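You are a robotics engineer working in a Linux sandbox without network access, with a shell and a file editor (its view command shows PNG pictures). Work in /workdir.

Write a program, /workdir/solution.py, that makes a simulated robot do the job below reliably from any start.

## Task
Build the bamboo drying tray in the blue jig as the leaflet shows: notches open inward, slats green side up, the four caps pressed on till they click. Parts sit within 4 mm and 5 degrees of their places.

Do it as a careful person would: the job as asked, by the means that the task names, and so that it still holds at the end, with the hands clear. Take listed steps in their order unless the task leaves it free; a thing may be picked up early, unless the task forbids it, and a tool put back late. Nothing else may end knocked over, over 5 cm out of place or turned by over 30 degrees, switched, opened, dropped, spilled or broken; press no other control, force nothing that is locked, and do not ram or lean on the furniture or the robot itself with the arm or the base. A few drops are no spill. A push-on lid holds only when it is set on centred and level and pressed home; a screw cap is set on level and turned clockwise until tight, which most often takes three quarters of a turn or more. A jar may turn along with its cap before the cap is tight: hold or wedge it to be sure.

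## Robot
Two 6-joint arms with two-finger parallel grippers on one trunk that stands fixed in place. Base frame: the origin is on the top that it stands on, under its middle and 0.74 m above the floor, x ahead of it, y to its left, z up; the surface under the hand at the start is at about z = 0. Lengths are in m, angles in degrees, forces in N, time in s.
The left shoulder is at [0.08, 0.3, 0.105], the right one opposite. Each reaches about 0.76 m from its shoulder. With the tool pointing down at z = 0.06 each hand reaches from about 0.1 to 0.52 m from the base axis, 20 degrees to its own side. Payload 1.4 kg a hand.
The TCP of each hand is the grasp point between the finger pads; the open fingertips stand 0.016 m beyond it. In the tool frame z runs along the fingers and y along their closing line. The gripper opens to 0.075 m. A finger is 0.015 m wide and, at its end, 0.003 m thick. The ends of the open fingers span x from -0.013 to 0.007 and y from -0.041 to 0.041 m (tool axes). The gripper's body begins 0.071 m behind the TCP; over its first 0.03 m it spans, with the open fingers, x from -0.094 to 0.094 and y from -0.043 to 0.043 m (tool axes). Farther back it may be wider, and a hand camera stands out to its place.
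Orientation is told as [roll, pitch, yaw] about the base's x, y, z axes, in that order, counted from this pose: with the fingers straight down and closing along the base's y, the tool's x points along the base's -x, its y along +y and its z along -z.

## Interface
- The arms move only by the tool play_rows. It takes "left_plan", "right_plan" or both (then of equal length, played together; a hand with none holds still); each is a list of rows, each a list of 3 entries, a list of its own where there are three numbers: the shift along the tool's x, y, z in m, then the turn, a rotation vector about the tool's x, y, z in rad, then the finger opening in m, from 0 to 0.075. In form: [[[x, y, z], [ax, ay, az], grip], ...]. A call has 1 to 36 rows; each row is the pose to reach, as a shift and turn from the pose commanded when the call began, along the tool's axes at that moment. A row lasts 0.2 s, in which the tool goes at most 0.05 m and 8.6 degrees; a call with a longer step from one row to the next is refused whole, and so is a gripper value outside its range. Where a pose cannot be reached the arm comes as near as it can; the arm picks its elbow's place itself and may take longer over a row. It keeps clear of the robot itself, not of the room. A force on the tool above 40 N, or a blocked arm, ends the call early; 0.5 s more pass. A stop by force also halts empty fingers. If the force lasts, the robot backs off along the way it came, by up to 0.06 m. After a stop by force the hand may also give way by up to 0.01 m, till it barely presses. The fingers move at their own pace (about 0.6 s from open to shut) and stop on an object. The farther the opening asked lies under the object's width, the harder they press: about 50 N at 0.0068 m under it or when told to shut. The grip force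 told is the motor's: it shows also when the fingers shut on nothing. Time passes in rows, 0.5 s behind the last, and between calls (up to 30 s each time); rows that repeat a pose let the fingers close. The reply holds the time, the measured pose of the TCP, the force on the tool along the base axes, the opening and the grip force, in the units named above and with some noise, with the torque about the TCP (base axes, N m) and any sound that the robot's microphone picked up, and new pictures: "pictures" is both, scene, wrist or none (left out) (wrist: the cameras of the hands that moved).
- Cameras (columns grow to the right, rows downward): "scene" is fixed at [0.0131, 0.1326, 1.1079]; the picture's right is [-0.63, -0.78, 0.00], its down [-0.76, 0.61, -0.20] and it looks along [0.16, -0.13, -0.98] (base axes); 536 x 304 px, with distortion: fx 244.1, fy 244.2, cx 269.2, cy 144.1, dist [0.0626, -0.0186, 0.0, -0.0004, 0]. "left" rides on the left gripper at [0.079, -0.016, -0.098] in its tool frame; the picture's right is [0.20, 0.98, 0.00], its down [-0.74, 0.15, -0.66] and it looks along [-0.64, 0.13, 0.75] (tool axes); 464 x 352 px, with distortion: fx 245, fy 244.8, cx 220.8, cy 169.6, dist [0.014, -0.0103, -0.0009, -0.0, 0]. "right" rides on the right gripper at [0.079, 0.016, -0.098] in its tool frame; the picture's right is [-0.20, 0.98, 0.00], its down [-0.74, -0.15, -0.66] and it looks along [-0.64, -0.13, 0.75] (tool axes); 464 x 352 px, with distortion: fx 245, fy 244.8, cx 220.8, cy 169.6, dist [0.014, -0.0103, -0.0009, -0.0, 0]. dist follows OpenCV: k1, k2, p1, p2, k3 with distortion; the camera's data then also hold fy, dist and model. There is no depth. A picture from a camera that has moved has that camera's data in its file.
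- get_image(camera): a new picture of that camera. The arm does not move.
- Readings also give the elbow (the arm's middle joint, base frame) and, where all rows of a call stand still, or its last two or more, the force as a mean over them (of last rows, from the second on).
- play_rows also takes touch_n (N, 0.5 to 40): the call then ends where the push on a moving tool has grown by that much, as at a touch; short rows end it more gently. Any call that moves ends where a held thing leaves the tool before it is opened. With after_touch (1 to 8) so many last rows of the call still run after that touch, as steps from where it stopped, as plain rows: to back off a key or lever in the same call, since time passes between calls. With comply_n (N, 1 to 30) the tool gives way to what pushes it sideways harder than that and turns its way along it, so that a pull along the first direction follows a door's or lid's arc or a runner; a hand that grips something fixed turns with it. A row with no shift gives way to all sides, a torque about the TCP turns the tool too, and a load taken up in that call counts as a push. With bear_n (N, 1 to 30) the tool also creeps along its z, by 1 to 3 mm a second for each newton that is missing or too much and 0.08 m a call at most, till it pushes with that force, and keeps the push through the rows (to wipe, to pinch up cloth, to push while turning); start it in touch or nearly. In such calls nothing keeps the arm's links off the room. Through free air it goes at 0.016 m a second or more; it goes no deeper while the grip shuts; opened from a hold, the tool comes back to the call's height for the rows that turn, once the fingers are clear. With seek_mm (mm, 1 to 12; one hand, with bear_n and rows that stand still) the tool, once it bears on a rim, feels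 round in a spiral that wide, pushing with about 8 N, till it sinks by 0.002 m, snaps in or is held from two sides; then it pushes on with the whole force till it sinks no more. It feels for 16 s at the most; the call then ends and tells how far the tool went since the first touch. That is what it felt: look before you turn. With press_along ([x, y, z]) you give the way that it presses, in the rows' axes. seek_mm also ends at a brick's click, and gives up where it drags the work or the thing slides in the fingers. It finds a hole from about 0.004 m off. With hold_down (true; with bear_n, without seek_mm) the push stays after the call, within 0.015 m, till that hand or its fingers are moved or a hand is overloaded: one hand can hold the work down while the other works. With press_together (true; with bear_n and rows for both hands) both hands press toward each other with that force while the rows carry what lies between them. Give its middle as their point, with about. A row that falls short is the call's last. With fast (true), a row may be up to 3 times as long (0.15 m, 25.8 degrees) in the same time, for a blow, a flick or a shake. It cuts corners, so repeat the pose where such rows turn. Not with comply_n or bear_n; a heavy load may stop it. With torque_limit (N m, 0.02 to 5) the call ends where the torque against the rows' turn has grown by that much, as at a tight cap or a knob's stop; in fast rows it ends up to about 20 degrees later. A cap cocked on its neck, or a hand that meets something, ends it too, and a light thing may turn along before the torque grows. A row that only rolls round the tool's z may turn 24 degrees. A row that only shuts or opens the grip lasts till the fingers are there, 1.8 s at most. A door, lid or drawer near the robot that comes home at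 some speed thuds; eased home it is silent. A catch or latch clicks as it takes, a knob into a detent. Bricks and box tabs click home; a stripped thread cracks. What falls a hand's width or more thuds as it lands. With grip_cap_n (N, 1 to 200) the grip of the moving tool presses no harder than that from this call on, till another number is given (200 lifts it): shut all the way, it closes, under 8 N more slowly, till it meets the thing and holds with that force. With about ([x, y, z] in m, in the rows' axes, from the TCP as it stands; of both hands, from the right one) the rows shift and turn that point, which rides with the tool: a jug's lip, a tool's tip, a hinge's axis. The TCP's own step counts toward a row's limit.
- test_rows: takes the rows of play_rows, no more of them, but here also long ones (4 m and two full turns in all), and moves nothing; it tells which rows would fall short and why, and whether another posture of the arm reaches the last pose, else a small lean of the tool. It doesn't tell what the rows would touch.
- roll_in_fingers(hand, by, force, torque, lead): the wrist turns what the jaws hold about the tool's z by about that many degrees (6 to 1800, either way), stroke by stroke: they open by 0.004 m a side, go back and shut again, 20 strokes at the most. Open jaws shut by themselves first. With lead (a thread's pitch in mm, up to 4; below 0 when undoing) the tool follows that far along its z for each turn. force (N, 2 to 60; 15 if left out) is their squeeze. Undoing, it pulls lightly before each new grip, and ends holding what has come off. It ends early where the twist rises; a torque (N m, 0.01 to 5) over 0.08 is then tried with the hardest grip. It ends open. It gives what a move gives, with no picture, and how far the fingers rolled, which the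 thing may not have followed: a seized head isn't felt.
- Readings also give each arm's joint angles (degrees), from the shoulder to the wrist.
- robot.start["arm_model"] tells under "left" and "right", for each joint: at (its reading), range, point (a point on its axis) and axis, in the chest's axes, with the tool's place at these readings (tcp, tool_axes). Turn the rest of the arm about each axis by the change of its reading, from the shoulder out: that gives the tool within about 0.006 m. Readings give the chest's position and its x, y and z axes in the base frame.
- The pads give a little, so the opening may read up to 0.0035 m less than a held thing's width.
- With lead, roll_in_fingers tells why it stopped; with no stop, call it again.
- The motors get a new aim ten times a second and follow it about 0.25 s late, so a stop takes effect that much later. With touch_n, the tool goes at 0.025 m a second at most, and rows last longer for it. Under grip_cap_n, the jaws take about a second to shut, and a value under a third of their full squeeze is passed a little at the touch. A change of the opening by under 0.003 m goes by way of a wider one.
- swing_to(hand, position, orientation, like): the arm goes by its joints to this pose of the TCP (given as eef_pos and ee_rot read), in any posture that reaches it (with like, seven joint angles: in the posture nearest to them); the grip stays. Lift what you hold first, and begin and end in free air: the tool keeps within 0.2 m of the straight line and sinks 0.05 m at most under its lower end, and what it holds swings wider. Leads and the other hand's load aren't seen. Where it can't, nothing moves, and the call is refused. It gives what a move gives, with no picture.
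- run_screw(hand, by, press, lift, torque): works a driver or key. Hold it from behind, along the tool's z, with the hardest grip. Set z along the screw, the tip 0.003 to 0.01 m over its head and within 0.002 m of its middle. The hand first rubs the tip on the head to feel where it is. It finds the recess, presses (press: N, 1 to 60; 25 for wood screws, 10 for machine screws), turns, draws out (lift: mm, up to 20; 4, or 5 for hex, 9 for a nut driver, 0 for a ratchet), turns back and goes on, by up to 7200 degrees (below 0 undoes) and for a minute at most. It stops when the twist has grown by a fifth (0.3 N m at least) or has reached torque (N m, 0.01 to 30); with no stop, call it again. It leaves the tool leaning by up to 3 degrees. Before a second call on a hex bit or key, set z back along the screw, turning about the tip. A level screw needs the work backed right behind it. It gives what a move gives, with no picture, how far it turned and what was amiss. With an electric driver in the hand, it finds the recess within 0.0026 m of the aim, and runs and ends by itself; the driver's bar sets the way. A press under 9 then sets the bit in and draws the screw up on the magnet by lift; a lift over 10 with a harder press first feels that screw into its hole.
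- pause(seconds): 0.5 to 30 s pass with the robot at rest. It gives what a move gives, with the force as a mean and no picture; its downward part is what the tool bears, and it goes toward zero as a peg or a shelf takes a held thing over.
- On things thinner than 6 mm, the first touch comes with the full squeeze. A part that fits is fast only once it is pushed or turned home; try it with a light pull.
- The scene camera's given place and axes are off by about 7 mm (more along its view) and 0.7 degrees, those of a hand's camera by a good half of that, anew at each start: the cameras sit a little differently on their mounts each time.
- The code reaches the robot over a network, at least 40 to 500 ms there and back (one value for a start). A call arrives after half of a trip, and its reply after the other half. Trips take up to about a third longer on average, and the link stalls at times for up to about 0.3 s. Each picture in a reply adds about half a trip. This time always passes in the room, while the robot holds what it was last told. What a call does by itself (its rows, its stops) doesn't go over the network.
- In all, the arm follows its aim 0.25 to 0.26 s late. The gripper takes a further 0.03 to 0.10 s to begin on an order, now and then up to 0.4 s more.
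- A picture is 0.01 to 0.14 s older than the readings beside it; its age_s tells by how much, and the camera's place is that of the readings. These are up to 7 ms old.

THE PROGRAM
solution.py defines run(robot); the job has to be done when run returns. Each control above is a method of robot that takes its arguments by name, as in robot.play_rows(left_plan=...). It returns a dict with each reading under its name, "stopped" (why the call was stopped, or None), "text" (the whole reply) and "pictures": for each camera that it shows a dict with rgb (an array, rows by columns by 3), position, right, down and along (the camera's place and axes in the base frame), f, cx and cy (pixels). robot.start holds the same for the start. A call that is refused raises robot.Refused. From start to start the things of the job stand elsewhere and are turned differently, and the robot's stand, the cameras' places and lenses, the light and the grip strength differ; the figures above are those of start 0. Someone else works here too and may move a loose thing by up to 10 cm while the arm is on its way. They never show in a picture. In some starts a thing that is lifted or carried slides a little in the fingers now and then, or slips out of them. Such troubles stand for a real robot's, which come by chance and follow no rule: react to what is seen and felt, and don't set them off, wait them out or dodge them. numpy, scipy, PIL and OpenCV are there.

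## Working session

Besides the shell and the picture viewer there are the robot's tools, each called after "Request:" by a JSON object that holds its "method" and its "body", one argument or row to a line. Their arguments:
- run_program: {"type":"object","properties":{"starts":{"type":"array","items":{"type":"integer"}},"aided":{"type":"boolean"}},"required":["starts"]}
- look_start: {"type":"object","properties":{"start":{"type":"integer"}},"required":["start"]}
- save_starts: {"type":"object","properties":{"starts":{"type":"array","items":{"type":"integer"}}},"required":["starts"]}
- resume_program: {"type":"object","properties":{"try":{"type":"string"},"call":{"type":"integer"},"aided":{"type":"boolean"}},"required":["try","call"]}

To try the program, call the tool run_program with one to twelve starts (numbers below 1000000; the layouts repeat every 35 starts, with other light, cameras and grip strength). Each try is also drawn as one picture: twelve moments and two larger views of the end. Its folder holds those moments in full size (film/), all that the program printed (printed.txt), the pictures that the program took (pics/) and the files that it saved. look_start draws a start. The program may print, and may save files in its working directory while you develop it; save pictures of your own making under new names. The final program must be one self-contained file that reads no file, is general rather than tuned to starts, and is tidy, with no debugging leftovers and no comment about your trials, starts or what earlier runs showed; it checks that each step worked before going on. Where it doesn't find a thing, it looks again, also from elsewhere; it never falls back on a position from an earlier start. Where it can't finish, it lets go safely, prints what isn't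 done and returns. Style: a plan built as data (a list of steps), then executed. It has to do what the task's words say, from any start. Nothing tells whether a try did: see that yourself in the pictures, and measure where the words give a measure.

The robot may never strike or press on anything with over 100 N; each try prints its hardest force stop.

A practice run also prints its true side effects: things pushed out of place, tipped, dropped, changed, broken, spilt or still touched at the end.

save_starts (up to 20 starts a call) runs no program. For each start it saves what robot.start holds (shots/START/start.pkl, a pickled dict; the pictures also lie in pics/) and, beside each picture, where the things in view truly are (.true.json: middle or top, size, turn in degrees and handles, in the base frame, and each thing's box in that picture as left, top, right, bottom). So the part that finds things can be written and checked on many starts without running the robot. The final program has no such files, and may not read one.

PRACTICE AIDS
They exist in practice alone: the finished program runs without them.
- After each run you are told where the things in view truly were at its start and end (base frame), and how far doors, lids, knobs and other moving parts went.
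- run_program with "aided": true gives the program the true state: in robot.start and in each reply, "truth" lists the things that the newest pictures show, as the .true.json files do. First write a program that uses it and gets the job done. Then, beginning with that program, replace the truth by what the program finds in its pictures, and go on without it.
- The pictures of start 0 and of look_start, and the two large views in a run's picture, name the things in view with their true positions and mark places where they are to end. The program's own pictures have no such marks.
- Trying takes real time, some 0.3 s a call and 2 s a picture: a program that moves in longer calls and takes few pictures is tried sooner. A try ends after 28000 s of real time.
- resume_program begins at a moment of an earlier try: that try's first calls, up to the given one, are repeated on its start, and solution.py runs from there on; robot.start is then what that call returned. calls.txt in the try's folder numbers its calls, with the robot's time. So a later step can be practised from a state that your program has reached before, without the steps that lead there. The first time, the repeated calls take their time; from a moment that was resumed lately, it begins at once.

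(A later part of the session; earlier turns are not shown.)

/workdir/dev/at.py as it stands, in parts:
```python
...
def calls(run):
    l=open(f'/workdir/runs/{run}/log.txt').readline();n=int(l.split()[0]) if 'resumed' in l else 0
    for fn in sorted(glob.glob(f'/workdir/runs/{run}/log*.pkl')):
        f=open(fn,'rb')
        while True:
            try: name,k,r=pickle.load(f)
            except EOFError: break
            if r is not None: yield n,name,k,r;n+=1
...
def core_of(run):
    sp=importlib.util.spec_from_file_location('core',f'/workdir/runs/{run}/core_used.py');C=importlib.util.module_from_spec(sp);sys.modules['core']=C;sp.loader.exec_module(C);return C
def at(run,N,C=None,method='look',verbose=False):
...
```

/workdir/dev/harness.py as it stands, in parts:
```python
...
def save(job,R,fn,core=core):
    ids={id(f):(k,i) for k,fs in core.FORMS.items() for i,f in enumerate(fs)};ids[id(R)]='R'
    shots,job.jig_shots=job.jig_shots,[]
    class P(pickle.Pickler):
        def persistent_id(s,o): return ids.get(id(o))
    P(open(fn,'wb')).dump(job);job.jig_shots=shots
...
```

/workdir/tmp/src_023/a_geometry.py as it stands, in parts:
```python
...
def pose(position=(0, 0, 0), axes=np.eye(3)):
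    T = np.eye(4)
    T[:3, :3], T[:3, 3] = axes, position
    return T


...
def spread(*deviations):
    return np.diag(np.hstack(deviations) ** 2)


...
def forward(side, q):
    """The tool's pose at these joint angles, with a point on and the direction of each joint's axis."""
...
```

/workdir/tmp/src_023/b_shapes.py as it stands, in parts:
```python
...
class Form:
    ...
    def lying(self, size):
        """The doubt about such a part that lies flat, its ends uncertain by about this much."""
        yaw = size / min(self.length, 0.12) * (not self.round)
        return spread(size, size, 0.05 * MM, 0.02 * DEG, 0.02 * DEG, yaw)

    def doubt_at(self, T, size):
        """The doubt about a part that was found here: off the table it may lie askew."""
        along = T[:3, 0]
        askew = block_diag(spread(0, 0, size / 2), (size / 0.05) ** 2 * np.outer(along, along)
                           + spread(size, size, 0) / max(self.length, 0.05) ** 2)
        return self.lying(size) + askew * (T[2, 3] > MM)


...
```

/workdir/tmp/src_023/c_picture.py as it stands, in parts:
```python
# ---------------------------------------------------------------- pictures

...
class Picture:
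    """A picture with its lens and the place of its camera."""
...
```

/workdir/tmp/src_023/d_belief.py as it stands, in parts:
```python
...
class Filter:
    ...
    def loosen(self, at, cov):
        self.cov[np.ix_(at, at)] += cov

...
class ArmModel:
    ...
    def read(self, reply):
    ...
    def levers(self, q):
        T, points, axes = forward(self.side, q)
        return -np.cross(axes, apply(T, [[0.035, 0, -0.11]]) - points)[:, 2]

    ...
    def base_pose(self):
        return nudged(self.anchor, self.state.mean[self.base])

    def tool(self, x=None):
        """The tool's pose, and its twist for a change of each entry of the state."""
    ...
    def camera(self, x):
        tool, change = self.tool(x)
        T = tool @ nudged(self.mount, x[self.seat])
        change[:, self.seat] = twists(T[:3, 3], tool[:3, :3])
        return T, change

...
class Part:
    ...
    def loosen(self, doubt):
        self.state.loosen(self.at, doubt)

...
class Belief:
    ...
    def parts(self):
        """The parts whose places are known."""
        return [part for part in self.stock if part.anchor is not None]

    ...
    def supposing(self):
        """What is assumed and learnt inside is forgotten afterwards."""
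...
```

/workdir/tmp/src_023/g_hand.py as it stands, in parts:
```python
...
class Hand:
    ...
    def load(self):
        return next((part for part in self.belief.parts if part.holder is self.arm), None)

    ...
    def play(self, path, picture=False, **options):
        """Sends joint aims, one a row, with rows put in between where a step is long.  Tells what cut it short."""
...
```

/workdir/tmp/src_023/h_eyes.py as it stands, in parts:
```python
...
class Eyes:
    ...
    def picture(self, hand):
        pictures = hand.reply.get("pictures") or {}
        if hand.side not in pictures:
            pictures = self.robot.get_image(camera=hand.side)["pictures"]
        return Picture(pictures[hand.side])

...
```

View /workdir/tmp/a.png

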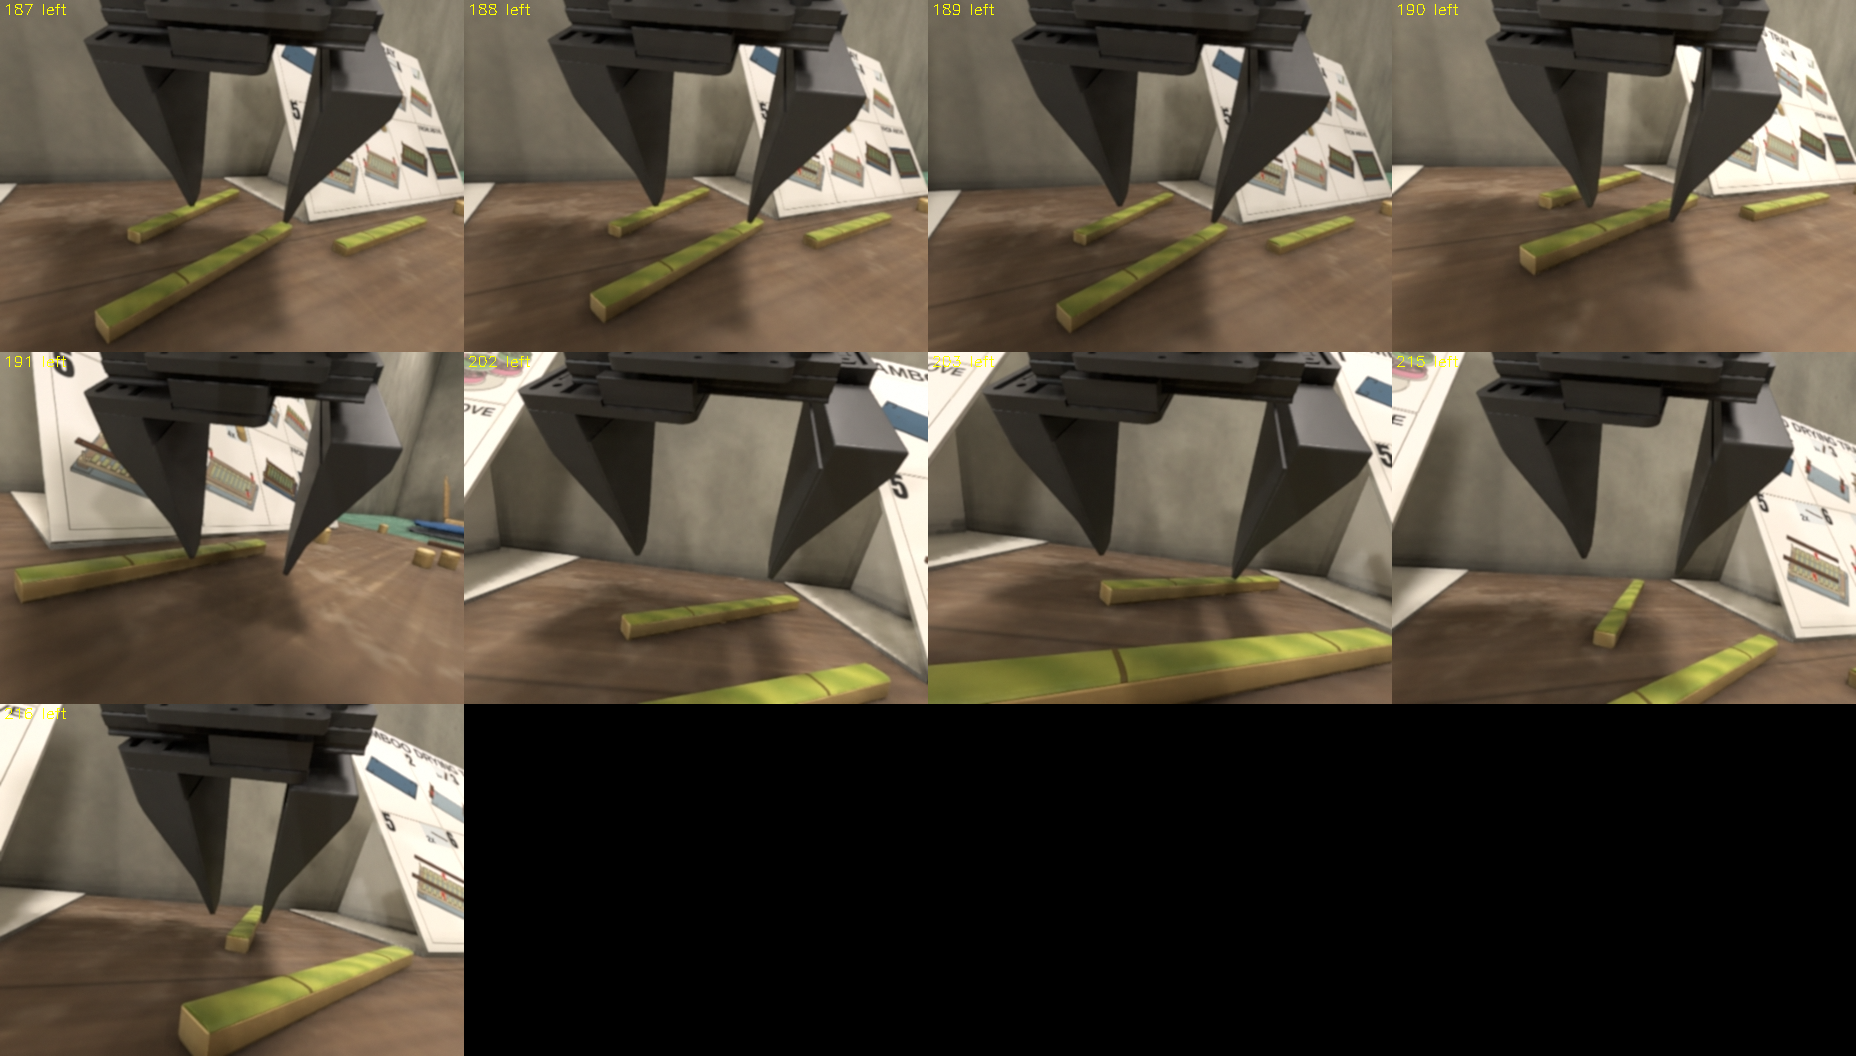

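```bash
cd /workdir/dev; sed -n 40,60p at.py; cat k2.py | head -20; python3 k2.py 023_start127 186 191 | cut -c1-200
```

```text
        if r.n>=N: got.append((a,k));raise End
        return orig(self,*a,**k)
    setattr(cls,method,look)
    try:
        job=U(open(fn,'rb')).load();job.run(C.make_plan()[int(os.path.basename(fn).split('_')[1]):])
    except End: pass
    setattr(cls,method,orig)
    return C,job,got[0] if got else None
import sys
from at import calls
import numpy as np
run,a,b=sys.argv[1],int(sys.argv[2]),int(sys.argv[3])
for n,name,k,r in calls(run):
    if n>b: break
    if n<a or name=='get_image': continue
    s='left' if 'left_plan' in k or k.get('hand')=='left' else 'right'
    print(n,name[:5],s[0],len(k.get(s+'_plan',[])),r[s+'_eef_pos'],r[s+'_ee_rot'],r[s+'_joint angles'],'F',r[s+'_wrist_force'],r[s+'_gripper_width'],r.get('heard') or '',r['text'].split('time_s')[0][:230].strip())
186 play_ l 25 [0.3195, 0.011, 0.1113] [-6.3, -17.1, -115.6] [46.2, 29.9, 0.0, 68.8, 81.3, 71.8, -70.3] F [-2.5, 2.2, -2.0] 0.0  
187 play_ l 31 [0.606, 0.323, 0.0536] [-5.0, -31.1, -37.3] [-7.0, 59.8, 0.0, 32.5, 67.9, 65.0, -41.4] F [-11.9, -1.9, -2.3] 0.05  
188 play_ l 19 [0.6099, 0.3372, 0.0552] [-4.7, -32.1, -37.7] [-8.7, 62.9, 0.0, 26.4, 70.9, 63.9, -43.1] F [4.5, 0.8, 2.1] 0.05  
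189 play_ l 18 [0.6099, 0.3379, 0.0615] [-4.1, -32.4, -38.0] [-8.7, 61.8, 0.0, 27.2, 70.6, 64.1, -43.1] F [-1.3, 0.7, 1.4] 0.05  
190 play_ l 21 [0.6226, 0.3386, 0.0294] [-4.2, -32.2, -37.7] [-8.5, 67.3, 0.0, 23.6, 68.6, 64.3, -42.7] F [-8.0, -1.1, -0.2] 0.043  
191 play_ l 29 [0.6022, 0.1372, 0.0553] [-4.1, -37.8, -53.6] [11.3, 55.5, 0.0, 42.7, 54.7, 62.3, -36.9] F [-14.0, 1.8, -2.8] 0.05  
```

```bash
cd /workdir/dev; cat > q2.py <<'EOF'
import sys,pickle
from at import *
np.set_printoptions(precision=1,suppress=True,linewidth=150)
run=sys.argv[1]
for N in map(int,sys.argv[2:]):
    C,job,(a,k)=at(run,N)
    hand,part,guesses=a[:3];B=job.belief;arm=hand.arm;pic=job.eyes.picture(hand);MM,DEG=C.MM,C.DEG
    x0=B.state.mean.copy();tool0=arm.tool()[0];T,ch=arm.tool()
    sd=np.sqrt(np.diag(B.state.cov))
    print(N,'part',part.pose[:3,3]*1e3,'tool',tool0[:3,3]*1e3,'zeros',x0[arm.zeros]/DEG,'sag',x0[arm.sag]/DEG,'sd sag',sd[arm.sag]/DEG,'lev',arm.levers(arm.q)*100)
    for play,size in((0.3,9),(1,2),(2,2),(1,9),(2,9)):
        with B.supposing():
            part.loosen(part.form.doubt_at(part.pose,size*MM));B.state.loosen(arm.play,C.spread([play*DEG]*6))
            f=B.fit(arm,pic)
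            print('   ',play,size,'overall %.2f'%f.overall,[round(float(s[0]),2) for s in f.scores.values()],'play',(f.mean-x0)[arm.play]/DEG,'tool',(arm.tool(f.mean)[0]-tool0)[:3,3]*1e3,'part',(f.mean-x0)[part.at][:3]*1e3)
EOF
time python3 q2.py 023_start127 187 188 190 191 202 203
```

```text
187 part [277.2 325.   -0.3] tool [271.7 333.4  64.4] zeros [-0.1  0.4 -1.  -6.4 -0.2  0.3] sag [0.  0.2 1.  0.7 2.8 0. ] sd sag [0.  0.3 0.8 1.2 0.7 0. ] lev [-0.  46.9 24.1 -0.6 -2.2  0.6]
    0.3 9 overall 0.75 [0.82, 0.7, 0.71, 0.07] play [0.2 0.1 0.9 0.9 0.1 0.5] tool [-6.2  2.2 -7. ] part [ 1.4  8.  -0. ]
    1 2 overall 0.85 [0.92, 0.72, 0.88, 0.93] play [ 0.5 -1.2  2.2  1.6 -0.2  0.5] tool [-12.3   3.3  -2.6] part [1.8 1.3 0. ]
    2 2 overall 0.85 [0.92, 0.72, 0.88, 0.85] play [ 0.5 -2.5  4.7  0.1 -0.2  0.4] tool [-13.    2.9  -2.6] part [1.4 0.9 0. ]
    1 9 overall 0.82 [0.87, 0.72, 0.87, 0.85] play [ 0.4 -1.1  2.2  1.2 -0.3  0.7] tool [-10.7   2.   -3.4] part [2.3 1.2 0. ]
    2 9 overall 0.85 [0.92, 0.73, 0.88, 0.92] play [ 0.4 -2.4  4.7 -0.2 -0.3  0.5] tool [-12.    1.9  -3.2] part [ 2. -0.  0.]
While trying to fit the slat at x = +0.000, y = +0.027 of the jig: the slat lies otherwise than it did
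188 part [281.2 325.4  -0.3] tool [274.3 349.4  65.4] zeros [-0.1  0.4 -1.1 -6.3 -0.2  0.4] sag [0.  0.2 1.  0.9 2.8 0. ] sd sag [0.  0.3 0.8 1.2 0.7 0. ] lev [-0.  47.5 24.1 -0.4 -2.2  0.5]
    0.3 9 overall 0.49 [0.92, 0.21, 0.09] play [-0.1  0.6  0.4  0.2 -0.1 -0.1] tool [-2.6 -1.6 -8.1] part [13.  -0.6  0. ]
    1 2 overall 0.72 [0.81, 0.64, 0.66] play [ 1.  -0.4  2.1  1.9 -0.3  1.2] tool [-13.5   7.8  -9.6] part [ 0.5  2.  -0. ]
    2 2 overall 0.83 [0.91, 0.71, 0.85, 0.7] play [ 0.6 -2.5  5.3  0.7 -0.6  1.2] tool [-16.1   2.1  -6.2] part [-0.6  2.3 -0. ]
    1 9 overall 0.72 [0.82, 0.64, 0.65] play [ 1.  -0.4  2.1  1.8 -0.3  1.2] tool [-13.1   8.1 -10. ] part [-0.3  4.6 -0. ]
    2 9 overall 0.83 [0.91, 0.72, 0.83, 0.7] play [ 0.7 -2.   4.9  0.7 -1.   1.6] tool [-15.    3.1  -7.3] part [-0.5  3.3 -0. ]
While trying to fit the slat at x = +0.000, y = +0.027 of the jig: the slat lies otherwise than it did
While trying to fit the slat at x = +0.000, y = +0.027 of the jig: the slat lies otherwise than it did
190 part [295.1 324.6  -0.3] tool [286.9 349.5  39.2] zeros [-0.1  0.4 -1.1 -6.3 -0.2  0.4] sag [0.  0.3 1.1 1.1 2.8 0. ] sd sag [0.  0.3 0.8 1.2 0.7 0. ] lev [-0.  48.7 24.3 -0.3 -2.2  0.5]
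    0.3 9 overall 0.47 [0.88, 0.17, 0.06] play [-0.   0.5  0.4  0.2 -0.2 -0.2] tool [-2.7 -1.2 -7.7] part [8.1 1.  0. ]
    1 2 overall 0.58 [0.7, 0.49, 0.4] play [0.5 0.3 1.5 1.  0.6 2.3] tool [ -8.3   6.8 -12.8] part [-4.7  0.1 -0.1]
    2 2 overall 0.60 [0.71, 0.54, 0.43] play [ 0.6 -0.2  3.2 -0.7 -0.7  3. ] tool [ -5.8   4.4 -14.6] part [-5.8  1.7 -0.1]
    1 9 overall 0.58 [0.72, 0.49, 0.38] play [0.4 0.1 1.5 1.3 1.2 2. ] tool [ -9.3   7.7 -11.9] part [-5.8  4.4 -0.1]
    2 9 overall 0.61 [0.75, 0.48, 0.43] play [ 0.9 -0.7  3.1  0.9  0.9  2.3] tool [-11.5  11.4 -11.6] part [-8.9 12.7 -0. ]
While trying to fit the slat at x = +0.000, y = +0.027 of the jig: the slat lies otherwise than it did
While trying to fit the slat at x = +0.000, y = +0.027 of the jig: the slat lies otherwise than it did
While trying to fit the slat at x = +0.000, y = +0.027 of the jig: the slat lies otherwise than it did
191 part [266.9 151.7  -0.3] tool [265.9 139.1  68.4] zeros [-0.1  0.4 -1.1 -6.3 -0.2  0.4] sag [0.  0.4 1.1 1.1 2.8 0. ] sd sag [0.  0.3 0.8 1.2 0.7 0. ] lev [ 0.  47.9 26.1  1.  -1.4  0.4]
    0.3 9 overall 0.08 [0.06, 0.04, 0.26, 0.05] play [ 0.  -0.1 -0.1 -0.  -0.  -0. ] tool [0.5 0.2 1.4] part [0. 0. 0.]
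    1 2 overall 0.08 [0.05, 0.42, 0.27, 0.06] play [-0.5  0.1  0.1  0.   0.9  0.7] tool [-0.2 -1.9 -1.7] part [-0. -0.  0.]
    2 2 overall 0.06 [0.0, 0.65, 0.58, 0.05, 0.07] play [-1.6  1.3  2.   2.3  1.7  0.9] tool [-18.9  -7.1 -29.7] part [-0. -0. -0.]
    1 9 overall 0.08 [0.05, 0.48, 0.25, 0.07] play [-0.5  0.1  0.1  0.   0.9  0.6] tool [-0.2 -1.8 -1.8] part [-0. -0.  0.]
    2 9 overall 0.26 [0.18, 0.69, 0.68, 0.52, 0.43] play [-2.2  1.6  2.4  1.8  0.8  1.4] tool [-21.2 -14.9 -33.7] part [-3.6  1.7 -0. ]
While trying to fit the slat at x = +0.000, y = +0.027 of the jig: the slat lies otherwise than it did
While trying to fit the slat at x = +0.000, y = +0.027 of the jig: the slat lies otherwise than it did
While trying to fit the slat at x = +0.000, y = +0.027 of the jig: the slat lies otherwise than it did
While trying to fit the slat at x = +0.000, y = +0.027 of the jig: the slat is not where it was
202 part [372.6 302.7  -0.2] tool [343.3 338.5  59.6] zeros [-0.3  0.9 -1.5 -6.2 -0.2  0.3] sag [0.  0.3 0.7 1.  3.5 0. ] sd sag [0.  0.3 0.8 1.2 0.6 0. ] lev [-0.  50.8 27.2  2.2 -0.3  0.3]
    0.3 9 overall 0.81 [0.9, 0.83, 0.02] play [ 0.4  0.4 -0.2 -0.3 -0.  -0. ] tool [ 1.3  4.6 -2.2] part [18.8  9.6  0. ]
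    1 2 overall 0.78 [0.9, 0.82, 0.07] play [ 0.4  1.5 -1.6  0.  -1.5  0.6] tool [ 2.9  0.7 -5.4] part [12.4  3.   0.1]
    2 2 overall 0.79 [0.9, 0.82, 0.08] play [ 0.8  3.1 -4.6  1.6 -2.9  1.1] tool [ 4.   1.3 -6.1] part [12.1  2.9  0.1]
    1 9 overall 0.83 [0.91, 0.83, 0.03] play [ 0.4  1.3 -1.5 -0.5 -0.4  0.1] tool [ 4.4  4.  -3.2] part [20.7  8.6  0. ]
    2 9 overall 0.83 [0.9, 0.82, 0.02] play [ 0.6  2.8 -4.1  0.7 -1.2  0.3] tool [ 6.   3.8 -4.1] part [20.4  7.6  0. ]
While trying to fit the slat at x = +0.000, y = +0.027 of the jig: the slat lies otherwise than it did
While trying to fit the slat at x = +0.000, y = +0.027 of the jig: the slat lies otherwise than it did
While trying to fit the slat at x = +0.000, y = +0.027 of the jig: the slat lies otherwise than it did
While trying to fit the slat at x = +0.000, y = +0.027 of the jig: the slat is not where it was
203 part [380.3 306.4  -0.1] tool [352.2 343.8  35. ] zeros [-0.3  0.9 -1.6 -6.2 -0.2  0.3] sag [0.  0.4 0.7 1.1 3.5 0. ] sd sag [0.  0.3 0.8 1.1 0.6 0. ] lev [-0.  51.6 27.5  2.4 -0.3  0.3]
    0.3 9 overall 0.73 [0.92, 0.71, 0.46] play [-0.5 -0.4  0.6  0.7 -0.3 -0.3] tool [-3.7 -7.1 -0.9] part [ 0.8 -9.9 -0. ]
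    1 2 overall 0.79 [0.89, 0.76, 0.67] play [ 0.1 -1.9  1.7  2.9 -0.3 -0.4] tool [-13.3  -1.3   2.8] part [-0.2 -3.1 -0. ]
    2 2 overall 0.76 [0.81, 0.85, 0.6] play [ 0.5 -2.7  1.3  5.8 -0.8 -0.4] tool [-21.4   0.5   8.2] part [3.1 0.2 0. ]
    1 9 overall 0.81 [0.92, 0.8, 0.66] play [-0.2 -2.   1.7  3.1  0.1 -0.6] tool [-13.7  -3.2   3.6] part [ 1.4 -4.8 -0. ]
    2 9 overall 0.62 [0.88, 0.84, 0.0] play [-0.8 -2.9  1.1  6.1  2.6 -2. ] tool [-21.3  -5.    9.1] part [ 3.6 -4.2  0. ]/workdir/dev/q2.py:9: RuntimeWarning: invalid value encountered in sqrt
  sd=np.sqrt(np.diag(B.state.cov))

real	1m13.542s
user	1m11.675s
sys	0m2.433s
```

```bash
cd /workdir; sed -n 60,148p src/a_geometry.py
```

```text
def raised(T, height):
    return pose((0, 0, height)) @ T


def about(point, vector):
    """A turn about this point."""
    return pose(point, turn(vector)) @ pose(-np.asarray(point))


def yaw_of(T):
    return np.arctan2(T[1, 0], T[0, 0])


def levelled(T, z):
    return flat(T[0, 3], T[1, 3], yaw_of(T), z)


def twists(origin, axes=np.eye(3)):
    """Columns: the twists, about the world's origin, of shifts along and turns about these axes."""
    return np.block([[axes, np.cross(origin, axes.T).T], [np.zeros((3, 3)), axes]])


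def spread(*deviations):
    return np.diag(np.hstack(deviations) ** 2)


# ---------------------------------------------------------------- the arm's kinematics (base frame)

SHOULDER = {"left": np.array([0.06, 0.3, 0.105]), "right": np.array([0.06, -0.3, 0.105])}
OFFSET, UPPER_ARM, FOREARM, WRIST, BEND = 0.02, 0.2641, 0.2522, 0.0739, 13.75 * DEG
TCP_FROM_WRIST = np.array([0.0439, 0.0, 0.1663])
TRUNK = np.array([[0, 0, 0], [0, 0, 0.08], [-0.15, 0, 0.7]])
# The block that each arm stands on: half its length, half its width, and its height.
PLINTH = np.array([0.036, 0.1, 0.06])
LIMITS = np.array([[-148, 148], [-88, 118], [2, 175], [-88, 88], [-88, 88], [-118, 118]]) * DEG


def forward(side, q):
    """The tool's pose at these joint angles, with a point on and the direction of each joint's axis."""
    out, across = np.array([np.cos(q[0]), np.sin(q[0]), 0]), np.array([-np.sin(q[0]), np.cos(q[0]), 0])
    upper, fore, link, x0 = (out * np.sin(a) + UP * np.cos(a) for a in
                             (q[1], q[1] + q[2] - BEND, q[1:4].sum(), q[1:4].sum() + np.pi / 2))
    points = np.cumsum([SHOULDER[side], OFFSET * out, UPPER_ARM * upper, FOREARM * fore, WRIST * link, 0 * UP], 0)
    z = link * np.cos(q[4]) + across * np.sin(q[4])
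    y0 = across * np.cos(q[4]) - link * np.sin(q[4])
    axes = np.array([x0 * np.cos(q[5]) + y0 * np.sin(q[5]), y0 * np.cos(q[5]) - x0 * np.sin(q[5]), z]).T
    return pose(points[5] + axes @ TCP_FROM_WRIST, axes), points, np.array([UP, across, across, across, -x0, z])


def joints_for(side, T):
    """Joint angles for tool poses, and how far the elbow stays bent (below zero: out of reach)."""
    x, z = T[..., :3, 0], T[..., :3, 2]
    wrist = T[..., :3, 3] - T[..., :3, :3] @ TCP_FROM_WRIST - SHOULDER[side]
    swing = np.arctan2(wrist[..., 1], wrist[..., 0])
    c, s = np.cos(swing), np.sin(swing)
    pitch = np.arctan2(c * z[..., 0] + s * z[..., 1], z[..., 2]) % (2 * np.pi)
    r = np.hypot(wrist[..., 0], wrist[..., 1]) - OFFSET - WRIST * np.sin(pitch)
    h = wrist[..., 2] - WRIST * np.cos(pitch)
    k = (r * r + h * h - UPPER_ARM ** 2 - FOREARM ** 2) / (2 * UPPER_ARM * FOREARM)
    elbow = np.arccos(np.clip(k, -1, 1))
    lift = np.arctan2(r, h) - np.arctan2(FOREARM * np.sin(elbow), UPPER_ARM + FOREARM * np.cos(elbow))
    x0 = np.stack([c * np.cos(pitch), s * np.cos(pitch), -np.sin(pitch)], -1)
    lean = np.arcsin(np.clip(c * z[..., 1] - s * z[..., 0], -1, 1))
    roll = np.arctan2((np.cross(x0, x) * z).sum(-1), (x0 * x).sum(-1))
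    q = np.stack([swing, lift, elbow + BEND, pitch - lift - elbow - BEND, lean, roll], -1)
    return q, np.where(k < 1, elbow, 1 - k)


def body_gap(side, q, T):
    """The room to spare between arm and trunk, and from the hand to the upper arm, the parked arm and the plinths."""
    foot, out = SHOULDER[side], np.stack([np.cos(q[..., 0]), np.sin(q[..., 0]), 0 * q[..., 0]], -1)
    reach = OFFSET + UPPER_ARM * np.sin(q[..., 1]) + FOREARM * np.sin(q[..., 1] + q[..., 2] - BEND)
    reach = reach + WRIST * np.maximum(np.sin(q[..., 1:4].sum(-1)), 0)
    nearest = foot + np.minimum(np.maximum(-out @ foot, 0), reach)[..., None] * out
    gaps = [np.linalg.norm(nearest[..., :2], axis=-1) - 0.11]
    upper = out * np.sin(q[..., 1:2]) + UP * np.cos(q[..., 1:2])
    camera, palm = np.moveaxis(apply(T, [[0.079, 0, -0.098], [-0.02, 0, -0.09]]), -2, 0)
    for point, least, berth in ((camera, 0.082, 0.095), (palm, 0.105, 0.145)):
        gaps.append(np.hypot(np.maximum(point[..., 0] - 0.27, 0), point[..., 1] + foot[1]) - berth)
        point = np.maximum(point - foot - OFFSET * out, [-9, -9, 0])
        along = np.maximum((point * upper).sum(-1, keepdims=True), 0)
        gaps.append(np.linalg.norm(point - along * upper, axis=-1) - least)
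    points = apply(T, [[0, 0, 0], [0.079, 0, -0.098], [-0.06, 0, -0.07]])
    points[..., 1] = np.abs(points[..., 1])
    beyond = np.maximum(np.abs(points - SHOULDER["left"] * [1, 1, 0]) - PLINTH, 0)
    gaps.append((np.linalg.norm(beyond, axis=-1) - [0.045, 0.02, 0.045]).min(-1))
    return np.minimum.reduce(gaps)
```

```bash
cd /workdir/dev; cat > q3.py <<'EOF'
"""q3.py RUN layout ckptcall a b: camera pose fitted freely to the true loose slats vs the model as it stood at call a"""
import sys,pickle
from at import *
np.set_printoptions(precision=1,suppress=True,linewidth=170)
run,lay,a,b=sys.argv[1],int(sys.argv[2]),int(sys.argv[3]),int(sys.argv[4])
C,job,_=at(run,a);B=job.belief;MM,DEG=C.MM,C.DEG
W,tb,bare,fo=pickle.load(open(f'/workdir/tmp/lay{lay}.pkl','rb'))
for p in B.parts[1:]:
    if not p.slot:
        T=min((T for k,T in tb if k==p.kind),key=lambda T:np.linalg.norm((T-p.pose)[:3,3]))
        print(p.kind,(p.pose-T)[:2,3]*1e3,end=';')
        p.put(T,p.form.lying(0.5*MM))
print()
for n,name,k,r in calls(run):
    if n<a-12: continue
    if n>b: break
    for side,pic in (r.get('pictures') or {}).items():
        if side=='scene': continue
        arm=B.arms[side];arm.read(r);x0=B.state.mean.copy();cam0=arm.camera(x0)[0];tool0=arm.tool()[0];best=None
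        for d in (0,2,4):
            with B.supposing():
                B.state.mean[arm.play[3]]+=d*DEG
                B.state.loosen(arm.play,C.spread([1*DEG]*6));f=B.fit(arm,C.Picture(pic))
                if best is None or f.overall>best.overall: best=f
        f=best;cam=arm.camera(f.mean)[0];across=C.forward(side,arm.q)[2][1]
        rv=C.Rotation.from_matrix(cam[:3,:3]@cam0[:3,:3].T).as_rotvec()
        print(n,side[0],arm.q/DEG,'lev',arm.levers(arm.q)[3:5]*100,'%.2f'%f.overall,len(f.scores),'pitch %.1f'%(rv@across/DEG),'tool',(arm.tool(f.mean)[0]-tool0)[:3,3]*1e3)
EOF
time python3 q3.py 023_start127 22 187 204
```

```text
slat [-1.3 -7.3];slat [-4.8 -2. ];slat [-3.9 -7.8];slat [-1.9 -6.4];strip [-0.5 -7.5];strip [-0.8 -7.6];cap [ 0.9 -9.1];cap [ 1.1 -1.6];cap [1.7 0.3];cap [ 1.8 -0.5];
178 l [ -1.2  46.9  58.8  81.2  10.  -86.8] lev [-2.1  6.7] 0.87 1 pitch 2.1 tool [-12.    5.9  15.2]
179 l [-45.3  33.6  69.2  78.3   5.1 -46.2] lev [-5.7  5.2] 0.78 15 pitch -0.2 tool [0.6 0.2 0.3]
180 l [-45.3  34.7  71.6  75.9   4.6 -45.7] lev [-6.   5.2] 0.80 15 pitch -0.1 tool [0.7 0.5 0.3]
182 l [-46.1  32.7  78.   68.9   6.9 -46.1] lev [-5.4  5. ] 0.81 15 pitch -0.1 tool [0.6 0.8 0.4]
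184 l [-46.1  32.6  73.3  74.2   7.1 -46.2] lev [-5.5  5. ] 0.84 15 pitch -0.1 tool [0.6 0.2 0.2]
186 l [-46.2  29.9  68.8  81.3 -18.2  70.3] lev [-2.7 -5.3] 0.80 12 pitch 0.3 tool [ 0.2 -0.3  0.3]
187 l [  7.   59.8  32.6  67.8 -25.   41.3] lev [-0.6 -2.2] 0.85 4 pitch 1.4 tool [-9.5  5.  -2.1]
188 l [  8.7  62.4  27.3  70.4 -26.1  43.1] lev [-0.4 -2.2] 0.80 4 pitch 3.4 tool [-17.2   4.7  -3.6]
189 l [  8.7  61.8  27.1  70.6 -26.   43.1] lev [-0.2 -2.2] 0.81 4 pitch 3.6 tool [-18.4   4.6  -3.2]
190 l [  8.5  67.3  23.8  68.5 -25.8  42.7] lev [-0.3 -2.2] 0.50 3 pitch 3.9 tool [-17.4   3.6 -13.3]
191 l [-11.2  55.4  42.9  54.6 -27.7  37. ] lev [ 1.  -1.4] 0.27 5 pitch 7.5 tool [-27.9  -6.9 -29.9]
193 l [-30.5  42.3  51.4  77.2 -10.5  34.6] lev [-4.2 -3.3] 0.20 15 pitch 7.4 tool [-28.3   8.9  -3.7]
194 l [-23.1  17.3  88.8  80.7   0.3  97.1] lev [-0.6 -7.8] 0.66 15 pitch 0.5 tool [ 4.4 -2.8 -0.5]
195 l [-17.5  23.1  80.9  83.2   0.2 -63.7] lev [-5.1  7. ] 0.76 7 pitch 0.1 tool [ 4.  -2.1  0.2]
196 l [-16.2  39.   54.8  73.1   1.   -0.9] lev [-4.7  0. ] 0.88 4 pitch 0.5 tool [-4.5  4.8  5.3]
197 l [ -1.   41.8  49.8  78.1  11.6 -34.5] lev [-3.9  3.2] 0.87 3 pitch 0.3 tool [0.  2.6 0.9]
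199 r [ 25.1  41.3  47.3  74.1 -11.2  30.8] lev [-2.4 -2.7] 0.78 6 pitch -0.2 tool [-0.7 -1.1  1. ]
202 l [  5.3  63.2  32.9  45.5 -12.4  12.3] lev [ 2.2 -0.3] 0.84 2 pitch 3.1 tool [-13.9   1.6  -1.7]
203 l [  6.   65.9  33.5  41.6 -13.2  12.9] lev [ 2.4 -0.3] 0.81 2 pitch 2.6 tool [-12.1   1.8  -3.5]
real	0m16.105s
user	0m15.493s
sys	0m0.732s
```

```bash
cd /workdir/dev; cat > q4.py <<'EOF'
"""q4.py RUN: residual camera turn (about the wrist's pitch axis) against the model of the last checkpoint"""
import sys,pickle
from at import *
run=sys.argv[1];C=core_of(run);C.log=lambda *a,**k:None;MM,DEG=C.MM,C.DEG
class U(pickle.Unpickler):
    def persistent_load(s,i): return None if i=='R' else C.FORMS[i[0]][i[1]]
cks=sorted((int(os.path.basename(f).split('_')[2][4:]),f) for f in glob.glob(f'/workdir/runs/{run}/ckpt_*'))[1:]
cur=None;rows=[];rng=np.random.default_rng(0)
for n,name,k,r in calls(run):
    if n<4: continue
    fn=max([c for c in cks if c[0]<=n],default=cks[0])[1]
    if fn!=cur:
        cur=fn;B=U(open(fn,'rb')).load().belief
        for p in B.parts[1:]:
            if not p.slot: p.loosen(p.form.lying(2*MM))
    for side,pic in (r.get('pictures') or {}).items():
        if side=='scene' or r[side+'_gripper_width']<0.025 and r[side+'_gripper_width']>0.004: continue
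        arm=B.arms[side];arm.read(r);lev=arm.levers(arm.q)
        if lev[3]<-0.02 and arm.q[2]>45*DEG and rng.random()>0.12: continue
        x0=B.state.mean.copy();cam0=arm.camera(x0)[0];tool0=arm.tool()[0];best=None
        for d in (0,3):
            with B.supposing():
                B.state.mean[arm.play[3]]+=d*DEG
                B.state.loosen(arm.play,C.spread([0.8*DEG]*6));f=B.fit(arm,C.Picture(pic))
                if best is None or f.overall>best.overall+0.02: best=f
        f=best;cam=arm.camera(f.mean)[0];ax=C.forward(side,arm.q)[2]@arm.base_pose()[:3,:3].T
        rv=C.Rotation.from_matrix(cam[:3,:3]@cam0[:3,:3].T).as_rotvec()
        rows.append((n,side=='left',*arm.q/DEG,*lev[3:5]*100,f.overall,sum(s[0]>0.5 for s in f.scores.values()),rv@ax[1]/DEG,rv@ax[4]/DEG,*(arm.tool(f.mean)[0]-tool0)[:3,3]*1e3))
np.save(f'/workdir/tmp/res_{run}.npy',rows)
EOF
time (ls ../runs | grep ^023_ | xargs -P2 -n1 python3 q4.py)
cat > q5.py <<'EOF'
import numpy as np,glob
np.set_printoptions(precision=1,suppress=True,linewidth=200)
edges=[-9,-3,-2,-1.2,-0.7,-0.3,0.2,1,2,9]
print(edges)
for f in sorted(glob.glob('/workdir/tmp/res_023*.npy')):
    R=np.load(f);R=R[(R[:,10]>0.6)&(R[:,11]>=2)]
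    for s in (1,0):
        r=R[R[:,1]==s];out=[]
        for a,b in zip(edges,edges[1:]):
            v=r[(r[:,8]>a)&(r[:,8]<=b),12];out.append('%5.1f(%2d)'%(np.median(v),len(v)) if len(v) else ' '*9)
        print(f[-7:-4],'LR'[1-s],' '.join(out))
EOF
python3 q5.py
```

```text
[-9, -3, -2, -1.2, -0.7, -0.3, 0.2, 1, 2, 9]Traceback (most recent call last):
  File "/workdir/dev/q4.py", line 17, in <module>
    if side=='scene' or r[side+'_gripper_width']<0.025 and r[side+'_gripper_width']>0.004: continue
                        ~^^^^^^^^^^^^^^^^^^^^^^^
KeyError: 'right_gripper_width'
Traceback (most recent call last):
  File "/workdir/dev/q4.py", line 17, in <module>
    if side=='scene' or r[side+'_gripper_width']<0.025 and r[side+'_gripper_width']>0.004: continue
                        ~^^^^^^^^^^^^^^^^^^^^^^^
KeyError: 'right_gripper_width'
Traceback (most recent call last):
  File "/workdir/dev/q4.py", line 17, in <module>
    if side=='scene' or r[side+'_gripper_width']<0.025 and r[side+'_gripper_width']>0.004: continue
                        ~^^^^^^^^^^^^^^^^^^^^^^^
KeyError: 'right_gripper_width'
Traceback (most recent call last):
  File "/workdir/dev/q4.py", line 17, in <module>
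    if side=='scene' or r[side+'_gripper_width']<0.025 and r[side+'_gripper_width']>0.004: continue
                        ~^^^^^^^^^^^^^^^^^^^^^^^
KeyError: 'right_gripper_width'
Traceback (most recent call last):
  File "/workdir/dev/q4.py", line 17, in <module>
    if side=='scene' or r[side+'_gripper_width']<0.025 and r[side+'_gripper_width']>0.004: continue
                        ~^^^^^^^^^^^^^^^^^^^^^^^
KeyError: 'right_gripper_width'
Traceback (most recent call last):
  File "/workdir/dev/q4.py", line 17, in <module>
    if side=='scene' or r[side+'_gripper_width']<0.025 and r[side+'_gripper_width']>0.004: continue
                        ~^^^^^^^^^^^^^^^^^^^^^^^
KeyError: 'right_gripper_width'
Traceback (most recent call last):
  File "/workdir/dev/q4.py", line 17, in <module>
    if side=='scene' or r[side+'_gripper_width']<0.025 and r[side+'_gripper_width']>0.004: continue
                        ~^^^^^^^^^^^^^^^^^^^^^^^
KeyError: 'right_gripper_width'
Traceback (most recent call last):
  File "/workdir/dev/q4.py", line 17, in <module>
    if side=='scene' or r[side+'_gripper_width']<0.025 and r[side+'_gripper_width']>0.004: continue
                        ~^^^^^^^^^^^^^^^^^^^^^^^
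KeyError: 'right_gripper_width'
Traceback (most recent call last):
  File "/workdir/dev/q4.py", line 17, in <module>
    if side=='scene' or r[side+'_gripper_width']<0.025 and r[side+'_gripper_width']>0.004: continue
                        ~^^^^^^^^^^^^^^^^^^^^^^^
KeyError: 'right_gripper_width'
Traceback (most recent call last):
  File "/workdir/dev/q4.py", line 17, in <module>
    if side=='scene' or r[side+'_gripper_width']<0.025 and r[side+'_gripper_width']>0.004: continue
                        ~^^^^^^^^^^^^^^^^^^^^^^^
KeyError: 'right_gripper_width'
Traceback (most recent call last):
  File "/workdir/dev/q4.py", line 17, in <module>
    if side=='scene' or r[side+'_gripper_width']<0.025 and r[side+'_gripper_width']>0.004: continue
                        ~^^^^^^^^^^^^^^^^^^^^^^^
KeyError: 'right_gripper_width'
Traceback (most recent call last):
  File "/workdir/dev/q4.py", line 17, in <module>
    if side=='scene' or r[side+'_gripper_width']<0.025 and r[side+'_gripper_width']>0.004: continue
                        ~^^^^^^^^^^^^^^^^^^^^^^^
KeyError: 'right_gripper_width'

real	3m1.918s
user	5m40.030s
sys	0m12.711s
```

```bash
cd /workdir/dev; sed -i "s/if side=='scene' or r\[side/if side=='scene' or name=='get_image' or r[side/" q4.py; time (ls ../runs | grep ^023_ | xargs -P2 -n1 python3 q4.py 2>&1 | tail -4); python3 q5.py
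```

```text
[-9, -3, -2, -1.2, -0.7, -0.3, 0.2, 1, 2, 9]
111 L  -0.1( 1)  -0.1( 1)             0.0(10)  -0.2( 2)   0.1( 1)   0.0(10)   0.0( 7)   0.1(16)
111 R  -0.1( 1)  -0.0( 2)   0.1( 1)   0.1( 2)   0.3( 1)  -0.0( 3)   0.0( 3)  -0.0( 8)   0.1( 6)
113 L             0.0( 1)  -0.0( 4)  -0.1( 4)  -0.0( 1)   0.1( 1)   0.1( 3)   0.0( 1)          
113 R   0.1( 5)  -0.1( 5)  -0.0( 8)  -0.0( 6)  -0.1( 9)   0.0( 3)  -0.0( 5)  -0.0( 6)  -0.1( 2)
115 L   0.1( 1)  -0.0( 1)   0.1( 6)             0.0( 1)            -0.1(10)             0.0( 1)
115 R   0.0( 5)  -0.1( 3)  -0.0( 9)   0.1(11)            -0.0( 5)  -0.1( 8)  -0.0(25)  -0.1( 9)
117 L  -0.0( 3)   0.3( 1)   0.0( 9)             0.0(11)   0.0( 4)  -0.1( 5)  -0.2( 6)   0.0( 6)
117 R   0.1( 2)   0.4( 1)   0.1( 5)   0.0( 7)   0.2( 1)  -0.1( 4)  -0.1( 1)  -0.0( 2)   0.2( 2)
118 L   0.0( 1)             0.0( 9)   0.0( 6)  -0.2( 2)  -0.0( 5)  -0.1(13)   0.1( 8)   0.1( 3)
118 R   0.1( 1)   0.1( 3)   0.2( 4)   0.1( 2)   0.0( 1)   0.0( 8)  -0.0( 1)  -0.2( 1)  -0.0( 3)
120 L                       0.0(14)   0.1( 1)   0.0( 4)   0.0( 8)  -0.4( 7)  -0.1(10)  -0.3( 1)
120 R  -0.1( 3)   0.1( 2)  -0.0( 5)  -0.0( 4)  -0.0( 1)            -0.1( 1)  -0.1( 4)          
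121 L  -0.1( 1)            -0.0( 4)   0.0( 4)  -0.1( 2)   0.0( 2)  -0.0( 6)   0.0( 4)   0.0( 4)
121 R   0.1( 4)             0.0( 5)   0.0( 9)   0.1( 6)  -0.2( 4)  -0.1( 4)  -0.1( 2)  -0.1( 1)
123 L             0.1( 1)   0.1( 4)  -0.0( 4)  -0.0( 1)   0.0( 2)   0.2( 7)   0.0(10)  -0.0( 4)
123 R   0.1( 5)   0.0( 1)   0.0( 5)   0.1( 2)   0.1( 2)   0.0( 2)  -0.1( 4)  -0.1( 3)  -0.2( 1)
124 L  -0.1( 1)             0.0( 3)  -0.0( 5)   0.2( 1)  -0.0( 2)   0.2( 7)   0.0( 1)          
124 R   0.1( 4)             0.1(10)  -0.0( 2)   0.1( 4)   0.0( 1)   0.1(11)   0.0(13)  -0.2( 3)
125 L             0.3( 1)   0.0( 1)            -0.1( 3)   0.1( 2)  -0.0( 1)   0.0( 2)          
125 R   0.0( 5)            -0.0( 6)   0.0( 1)   0.0( 9)  -0.1( 6)  -0.1( 5)  -0.0(17)   0.2( 2)
127 L  -0.1( 9)   0.1( 3)  -0.1(11)  -0.3( 1)   0.2( 7)   4.1( 3)   0.3( 5)   3.7( 1)   2.3( 2)
127 R   0.1( 7)   0.0( 2)  -0.0( 5)   0.1( 3)             0.1( 3)  -0.2(13)  -0.2( 8)          
130 L                       0.0( 4)  -0.0( 9)  -0.0( 3)  -0.0( 4)  -0.1( 6)   0.5( 5)  -0.1( 2)
130 R   0.1( 3)   0.1( 3)   0.0( 6)  -0.0( 5)  -0.1( 5)  -0.2( 3)  -0.1( 7)  -0.1(10)          
real	3m28.362s
user	6m27.024s
sys	0m13.990s
```

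```bash
cd /workdir/dev; cat > q6.py <<'EOF'
import numpy as np,glob
np.set_printoptions(precision=1,suppress=True,linewidth=200)
edges=[0,28,32,36,40,45,55,180]
print(edges)
for f in sorted(glob.glob('/workdir/tmp/res_023*.npy')):
    R=np.load(f);R=R[(R[:,10]>0.55)&(R[:,11]>=1)]
    for s in (1,0):
        r=R[R[:,1]==s];out=[]
        for a,b in zip(edges,edges[1:]):
            v=r[(r[:,4]>a)&(r[:,4]<=b),12];out.append('%5.1f(%2d)'%(np.median(v),len(v)) if len(v) else ' '*9)
        print(f[-7:-4],'LR'[1-s],' '.join(out))
for f in sorted(glob.glob('/workdir/tmp/res_023*.npy')):
    R=np.load(f)
    for r in R[(R[:,10]>0.55)&(R[:,11]>=2)&(abs(R[:,12])>1)]: print(f[-7:-4],int(r[0]),'RL'[int(r[1])],r[2:8],r[8:10],'%.2f'%r[10],int(r[11]),r[12:14],r[14:])
EOF
python3 q6.py
```

```text
[0, 28, 32, 36, 40, 45, 55, 180]
111 L   0.8( 3)             0.6( 1)   0.8( 1)   0.3( 3)   0.0( 9)   0.0(35)
111 R             1.9( 2)                       0.2( 2)   0.0( 4)  -0.0(22)
113 L   0.1( 1)            -0.4( 1)  -0.0( 1)  -0.0( 3)  -0.0( 4)   0.0( 7)
113 R   0.2( 1)            -0.0( 2)   0.1( 2)   0.0( 6)   0.1( 4)  -0.0(45)
115 L   1.6( 1)             0.6( 2)   0.4( 2)   0.1( 1)   0.3( 2)  -0.1(16)
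115 R   2.3( 1)   1.1( 3)   0.7( 1)   0.8( 2)   0.6( 1)   0.2(10)  -0.0(64)
117 L   0.4( 1)            -0.1( 3)   0.0( 3)  -0.1( 3)   0.1( 9)   0.0(33)
117 R                                 0.2( 1)   0.4( 1)   0.1( 3)   0.0(25)
118 L   0.5( 2)            -0.1( 2)             0.1( 1)   0.0( 5)  -0.0(38)
118 R                       0.8( 1)   0.6( 1)   1.2( 1)   0.2( 2)   0.0(22)
120 L   0.2( 1)   0.1( 2)             0.1( 3)             0.0( 4)  -0.1(40)
120 R   0.1( 2)            -0.1( 1)  -0.0( 2)  -0.0( 3)   0.1( 2)  -0.1(15)
121 L   0.5( 2)  -0.0( 1)   0.5( 1)   1.4( 1)             0.0( 4)  -0.0(24)
121 R  -0.2( 1)  -0.1( 1)  -0.1( 2)  -0.1( 1)  -0.0( 1)   0.1( 1)   0.0(31)
123 L             0.7( 1)   0.2( 1)   0.4( 1)   0.1( 1)   0.1( 6)   0.0(31)
123 R   0.1( 1)   0.2( 1)   0.1( 2)             0.1( 2)   0.2( 1)  -0.0(24)
124 L   0.5( 1)             0.6( 1)   0.5( 2)             0.2( 3)  -0.0(16)
124 R   1.2( 4)             0.7( 1)   0.6( 1)   0.3( 3)   0.1( 7)   0.0(38)
125 L                      -0.2( 1)            -0.1( 2)   0.2( 4)  -0.0( 5)
125 R   0.1( 1)   0.2( 2)   0.1( 4)             0.1( 3)            -0.0(45)
127 L   3.7( 7)   1.4( 1)   2.1( 6)             0.3( 3)   0.7( 7)  -0.1(23)
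127 R             0.2( 3)   0.7( 1)  -0.1( 2)            -0.0( 6)  -0.1(33)
130 L   1.0( 1)                       0.5( 1)             0.0( 8)  -0.0(25)
130 R  -0.1( 6)   0.2( 1)   0.1( 3)  -0.0( 1)  -0.3( 1)   0.1( 3)  -0.0(32)
115 484 R [-18.7  60.6  31.3  49.8   9.4 -19.4] [2.4 1.3] 0.60 2 [1.1 0. ] [-3.3  2.7 -3.6]
120 182 L [ -14.2   -6.3  131.5   58.1   20.9 -102.7] [0.9 5.2] 0.78 2 [-1.2  0.5] [-0.4  0.1 -1.9]
124 146 R [ 45.4  65.1  25.3  63.3  20.2 -44.4] [1.4 2.9] 0.75 8 [ 1.4 -0.3] [-4.2 -3.6 -5.8]
124 154 R [ 44.9  62.7  22.2  69.2  19.7 -44.5] [1.3 3. ] 0.82 7 [ 1.1 -0.6] [-2.1 -5.6  0.6]
124 155 R [ 45.3  66.   22.4  64.8  20.6 -44.8] [1.6 2.9] 0.73 5 [ 1.3 -0.6] [-2.7 -5.1 -2.4]
127 187 L [  7.   59.8  32.6  67.8 -25.   41.3] [-0.6 -2.2] 0.87 4 [2.4 0.1] [-10.5   0.5  -2.2]
127 188 L [  8.7  62.4  27.3  70.4 -26.1  43.1] [-0.4 -2.2] 0.85 4 [4.  0.3] [-17.2   2.   -5.4]
127 189 L [  8.7  61.8  27.1  70.6 -26.   43.1] [-0.2 -2.2] 0.84 4 [4.1 0.4] [-17.4   1.8  -5.6]
127 190 L [  8.5  67.3  23.8  68.5 -25.8  42.7] [-0.3 -2.2] 0.76 3 [ 4.2 -0.4] [-19.1   4.9  -8.8]
127 202 L [  5.3  63.2  32.9  45.5 -12.4  12.3] [ 2.2 -0.3] 0.87 2 [ 2.8 -0.4] [-9.6 -1.1 -6.8]
127 203 L [  6.   65.9  33.5  41.6 -13.2  12.9] [ 2.4 -0.3] 0.86 2 [ 1.7 -0.2] [-6.3 -2.8 -5.8]
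127 263 L [ 17.3  65.5  25.8  78.3 -43.5  65.1] [-0.3 -1.3] 0.73 5 [2.5 0.6] [-8.  -7.1 -8.3]
127 264 L [ 15.8  62.6  28.2  75.2 -43.7  63.4] [ 0.6 -1.2] 0.70 5 [ 1.4 -0.7] [ -3.4  -1.8 -14.2]
127 265 L [ 12.1  67.1  23.6  70.7 -46.2  57.4] [ 1.1 -0.5] 0.75 3 [ 3.7 -0.2] [-13.   -4.6 -10.7]
127 335 L [ -3.9  63.4  25.4  73.8 -36.2  55.7] [ 0.5 -1.8] 0.67 5 [-1.2  0. ] [-1.  -9.3  6.2]
127 339 L [ -4.1  64.2  24.3  74.1 -36.4  55.1] [ 0.4 -1.8] 0.64 7 [2.  1.5] [-14.8  -6.7  -2.2]
130 306 L [-70.  -22.5 125.   73.3  -1.8  93.3] [ 1.4 -7.7] 0.64 4 [ 1.2 -0.1] [-0.5 -1.2  5.7]
```

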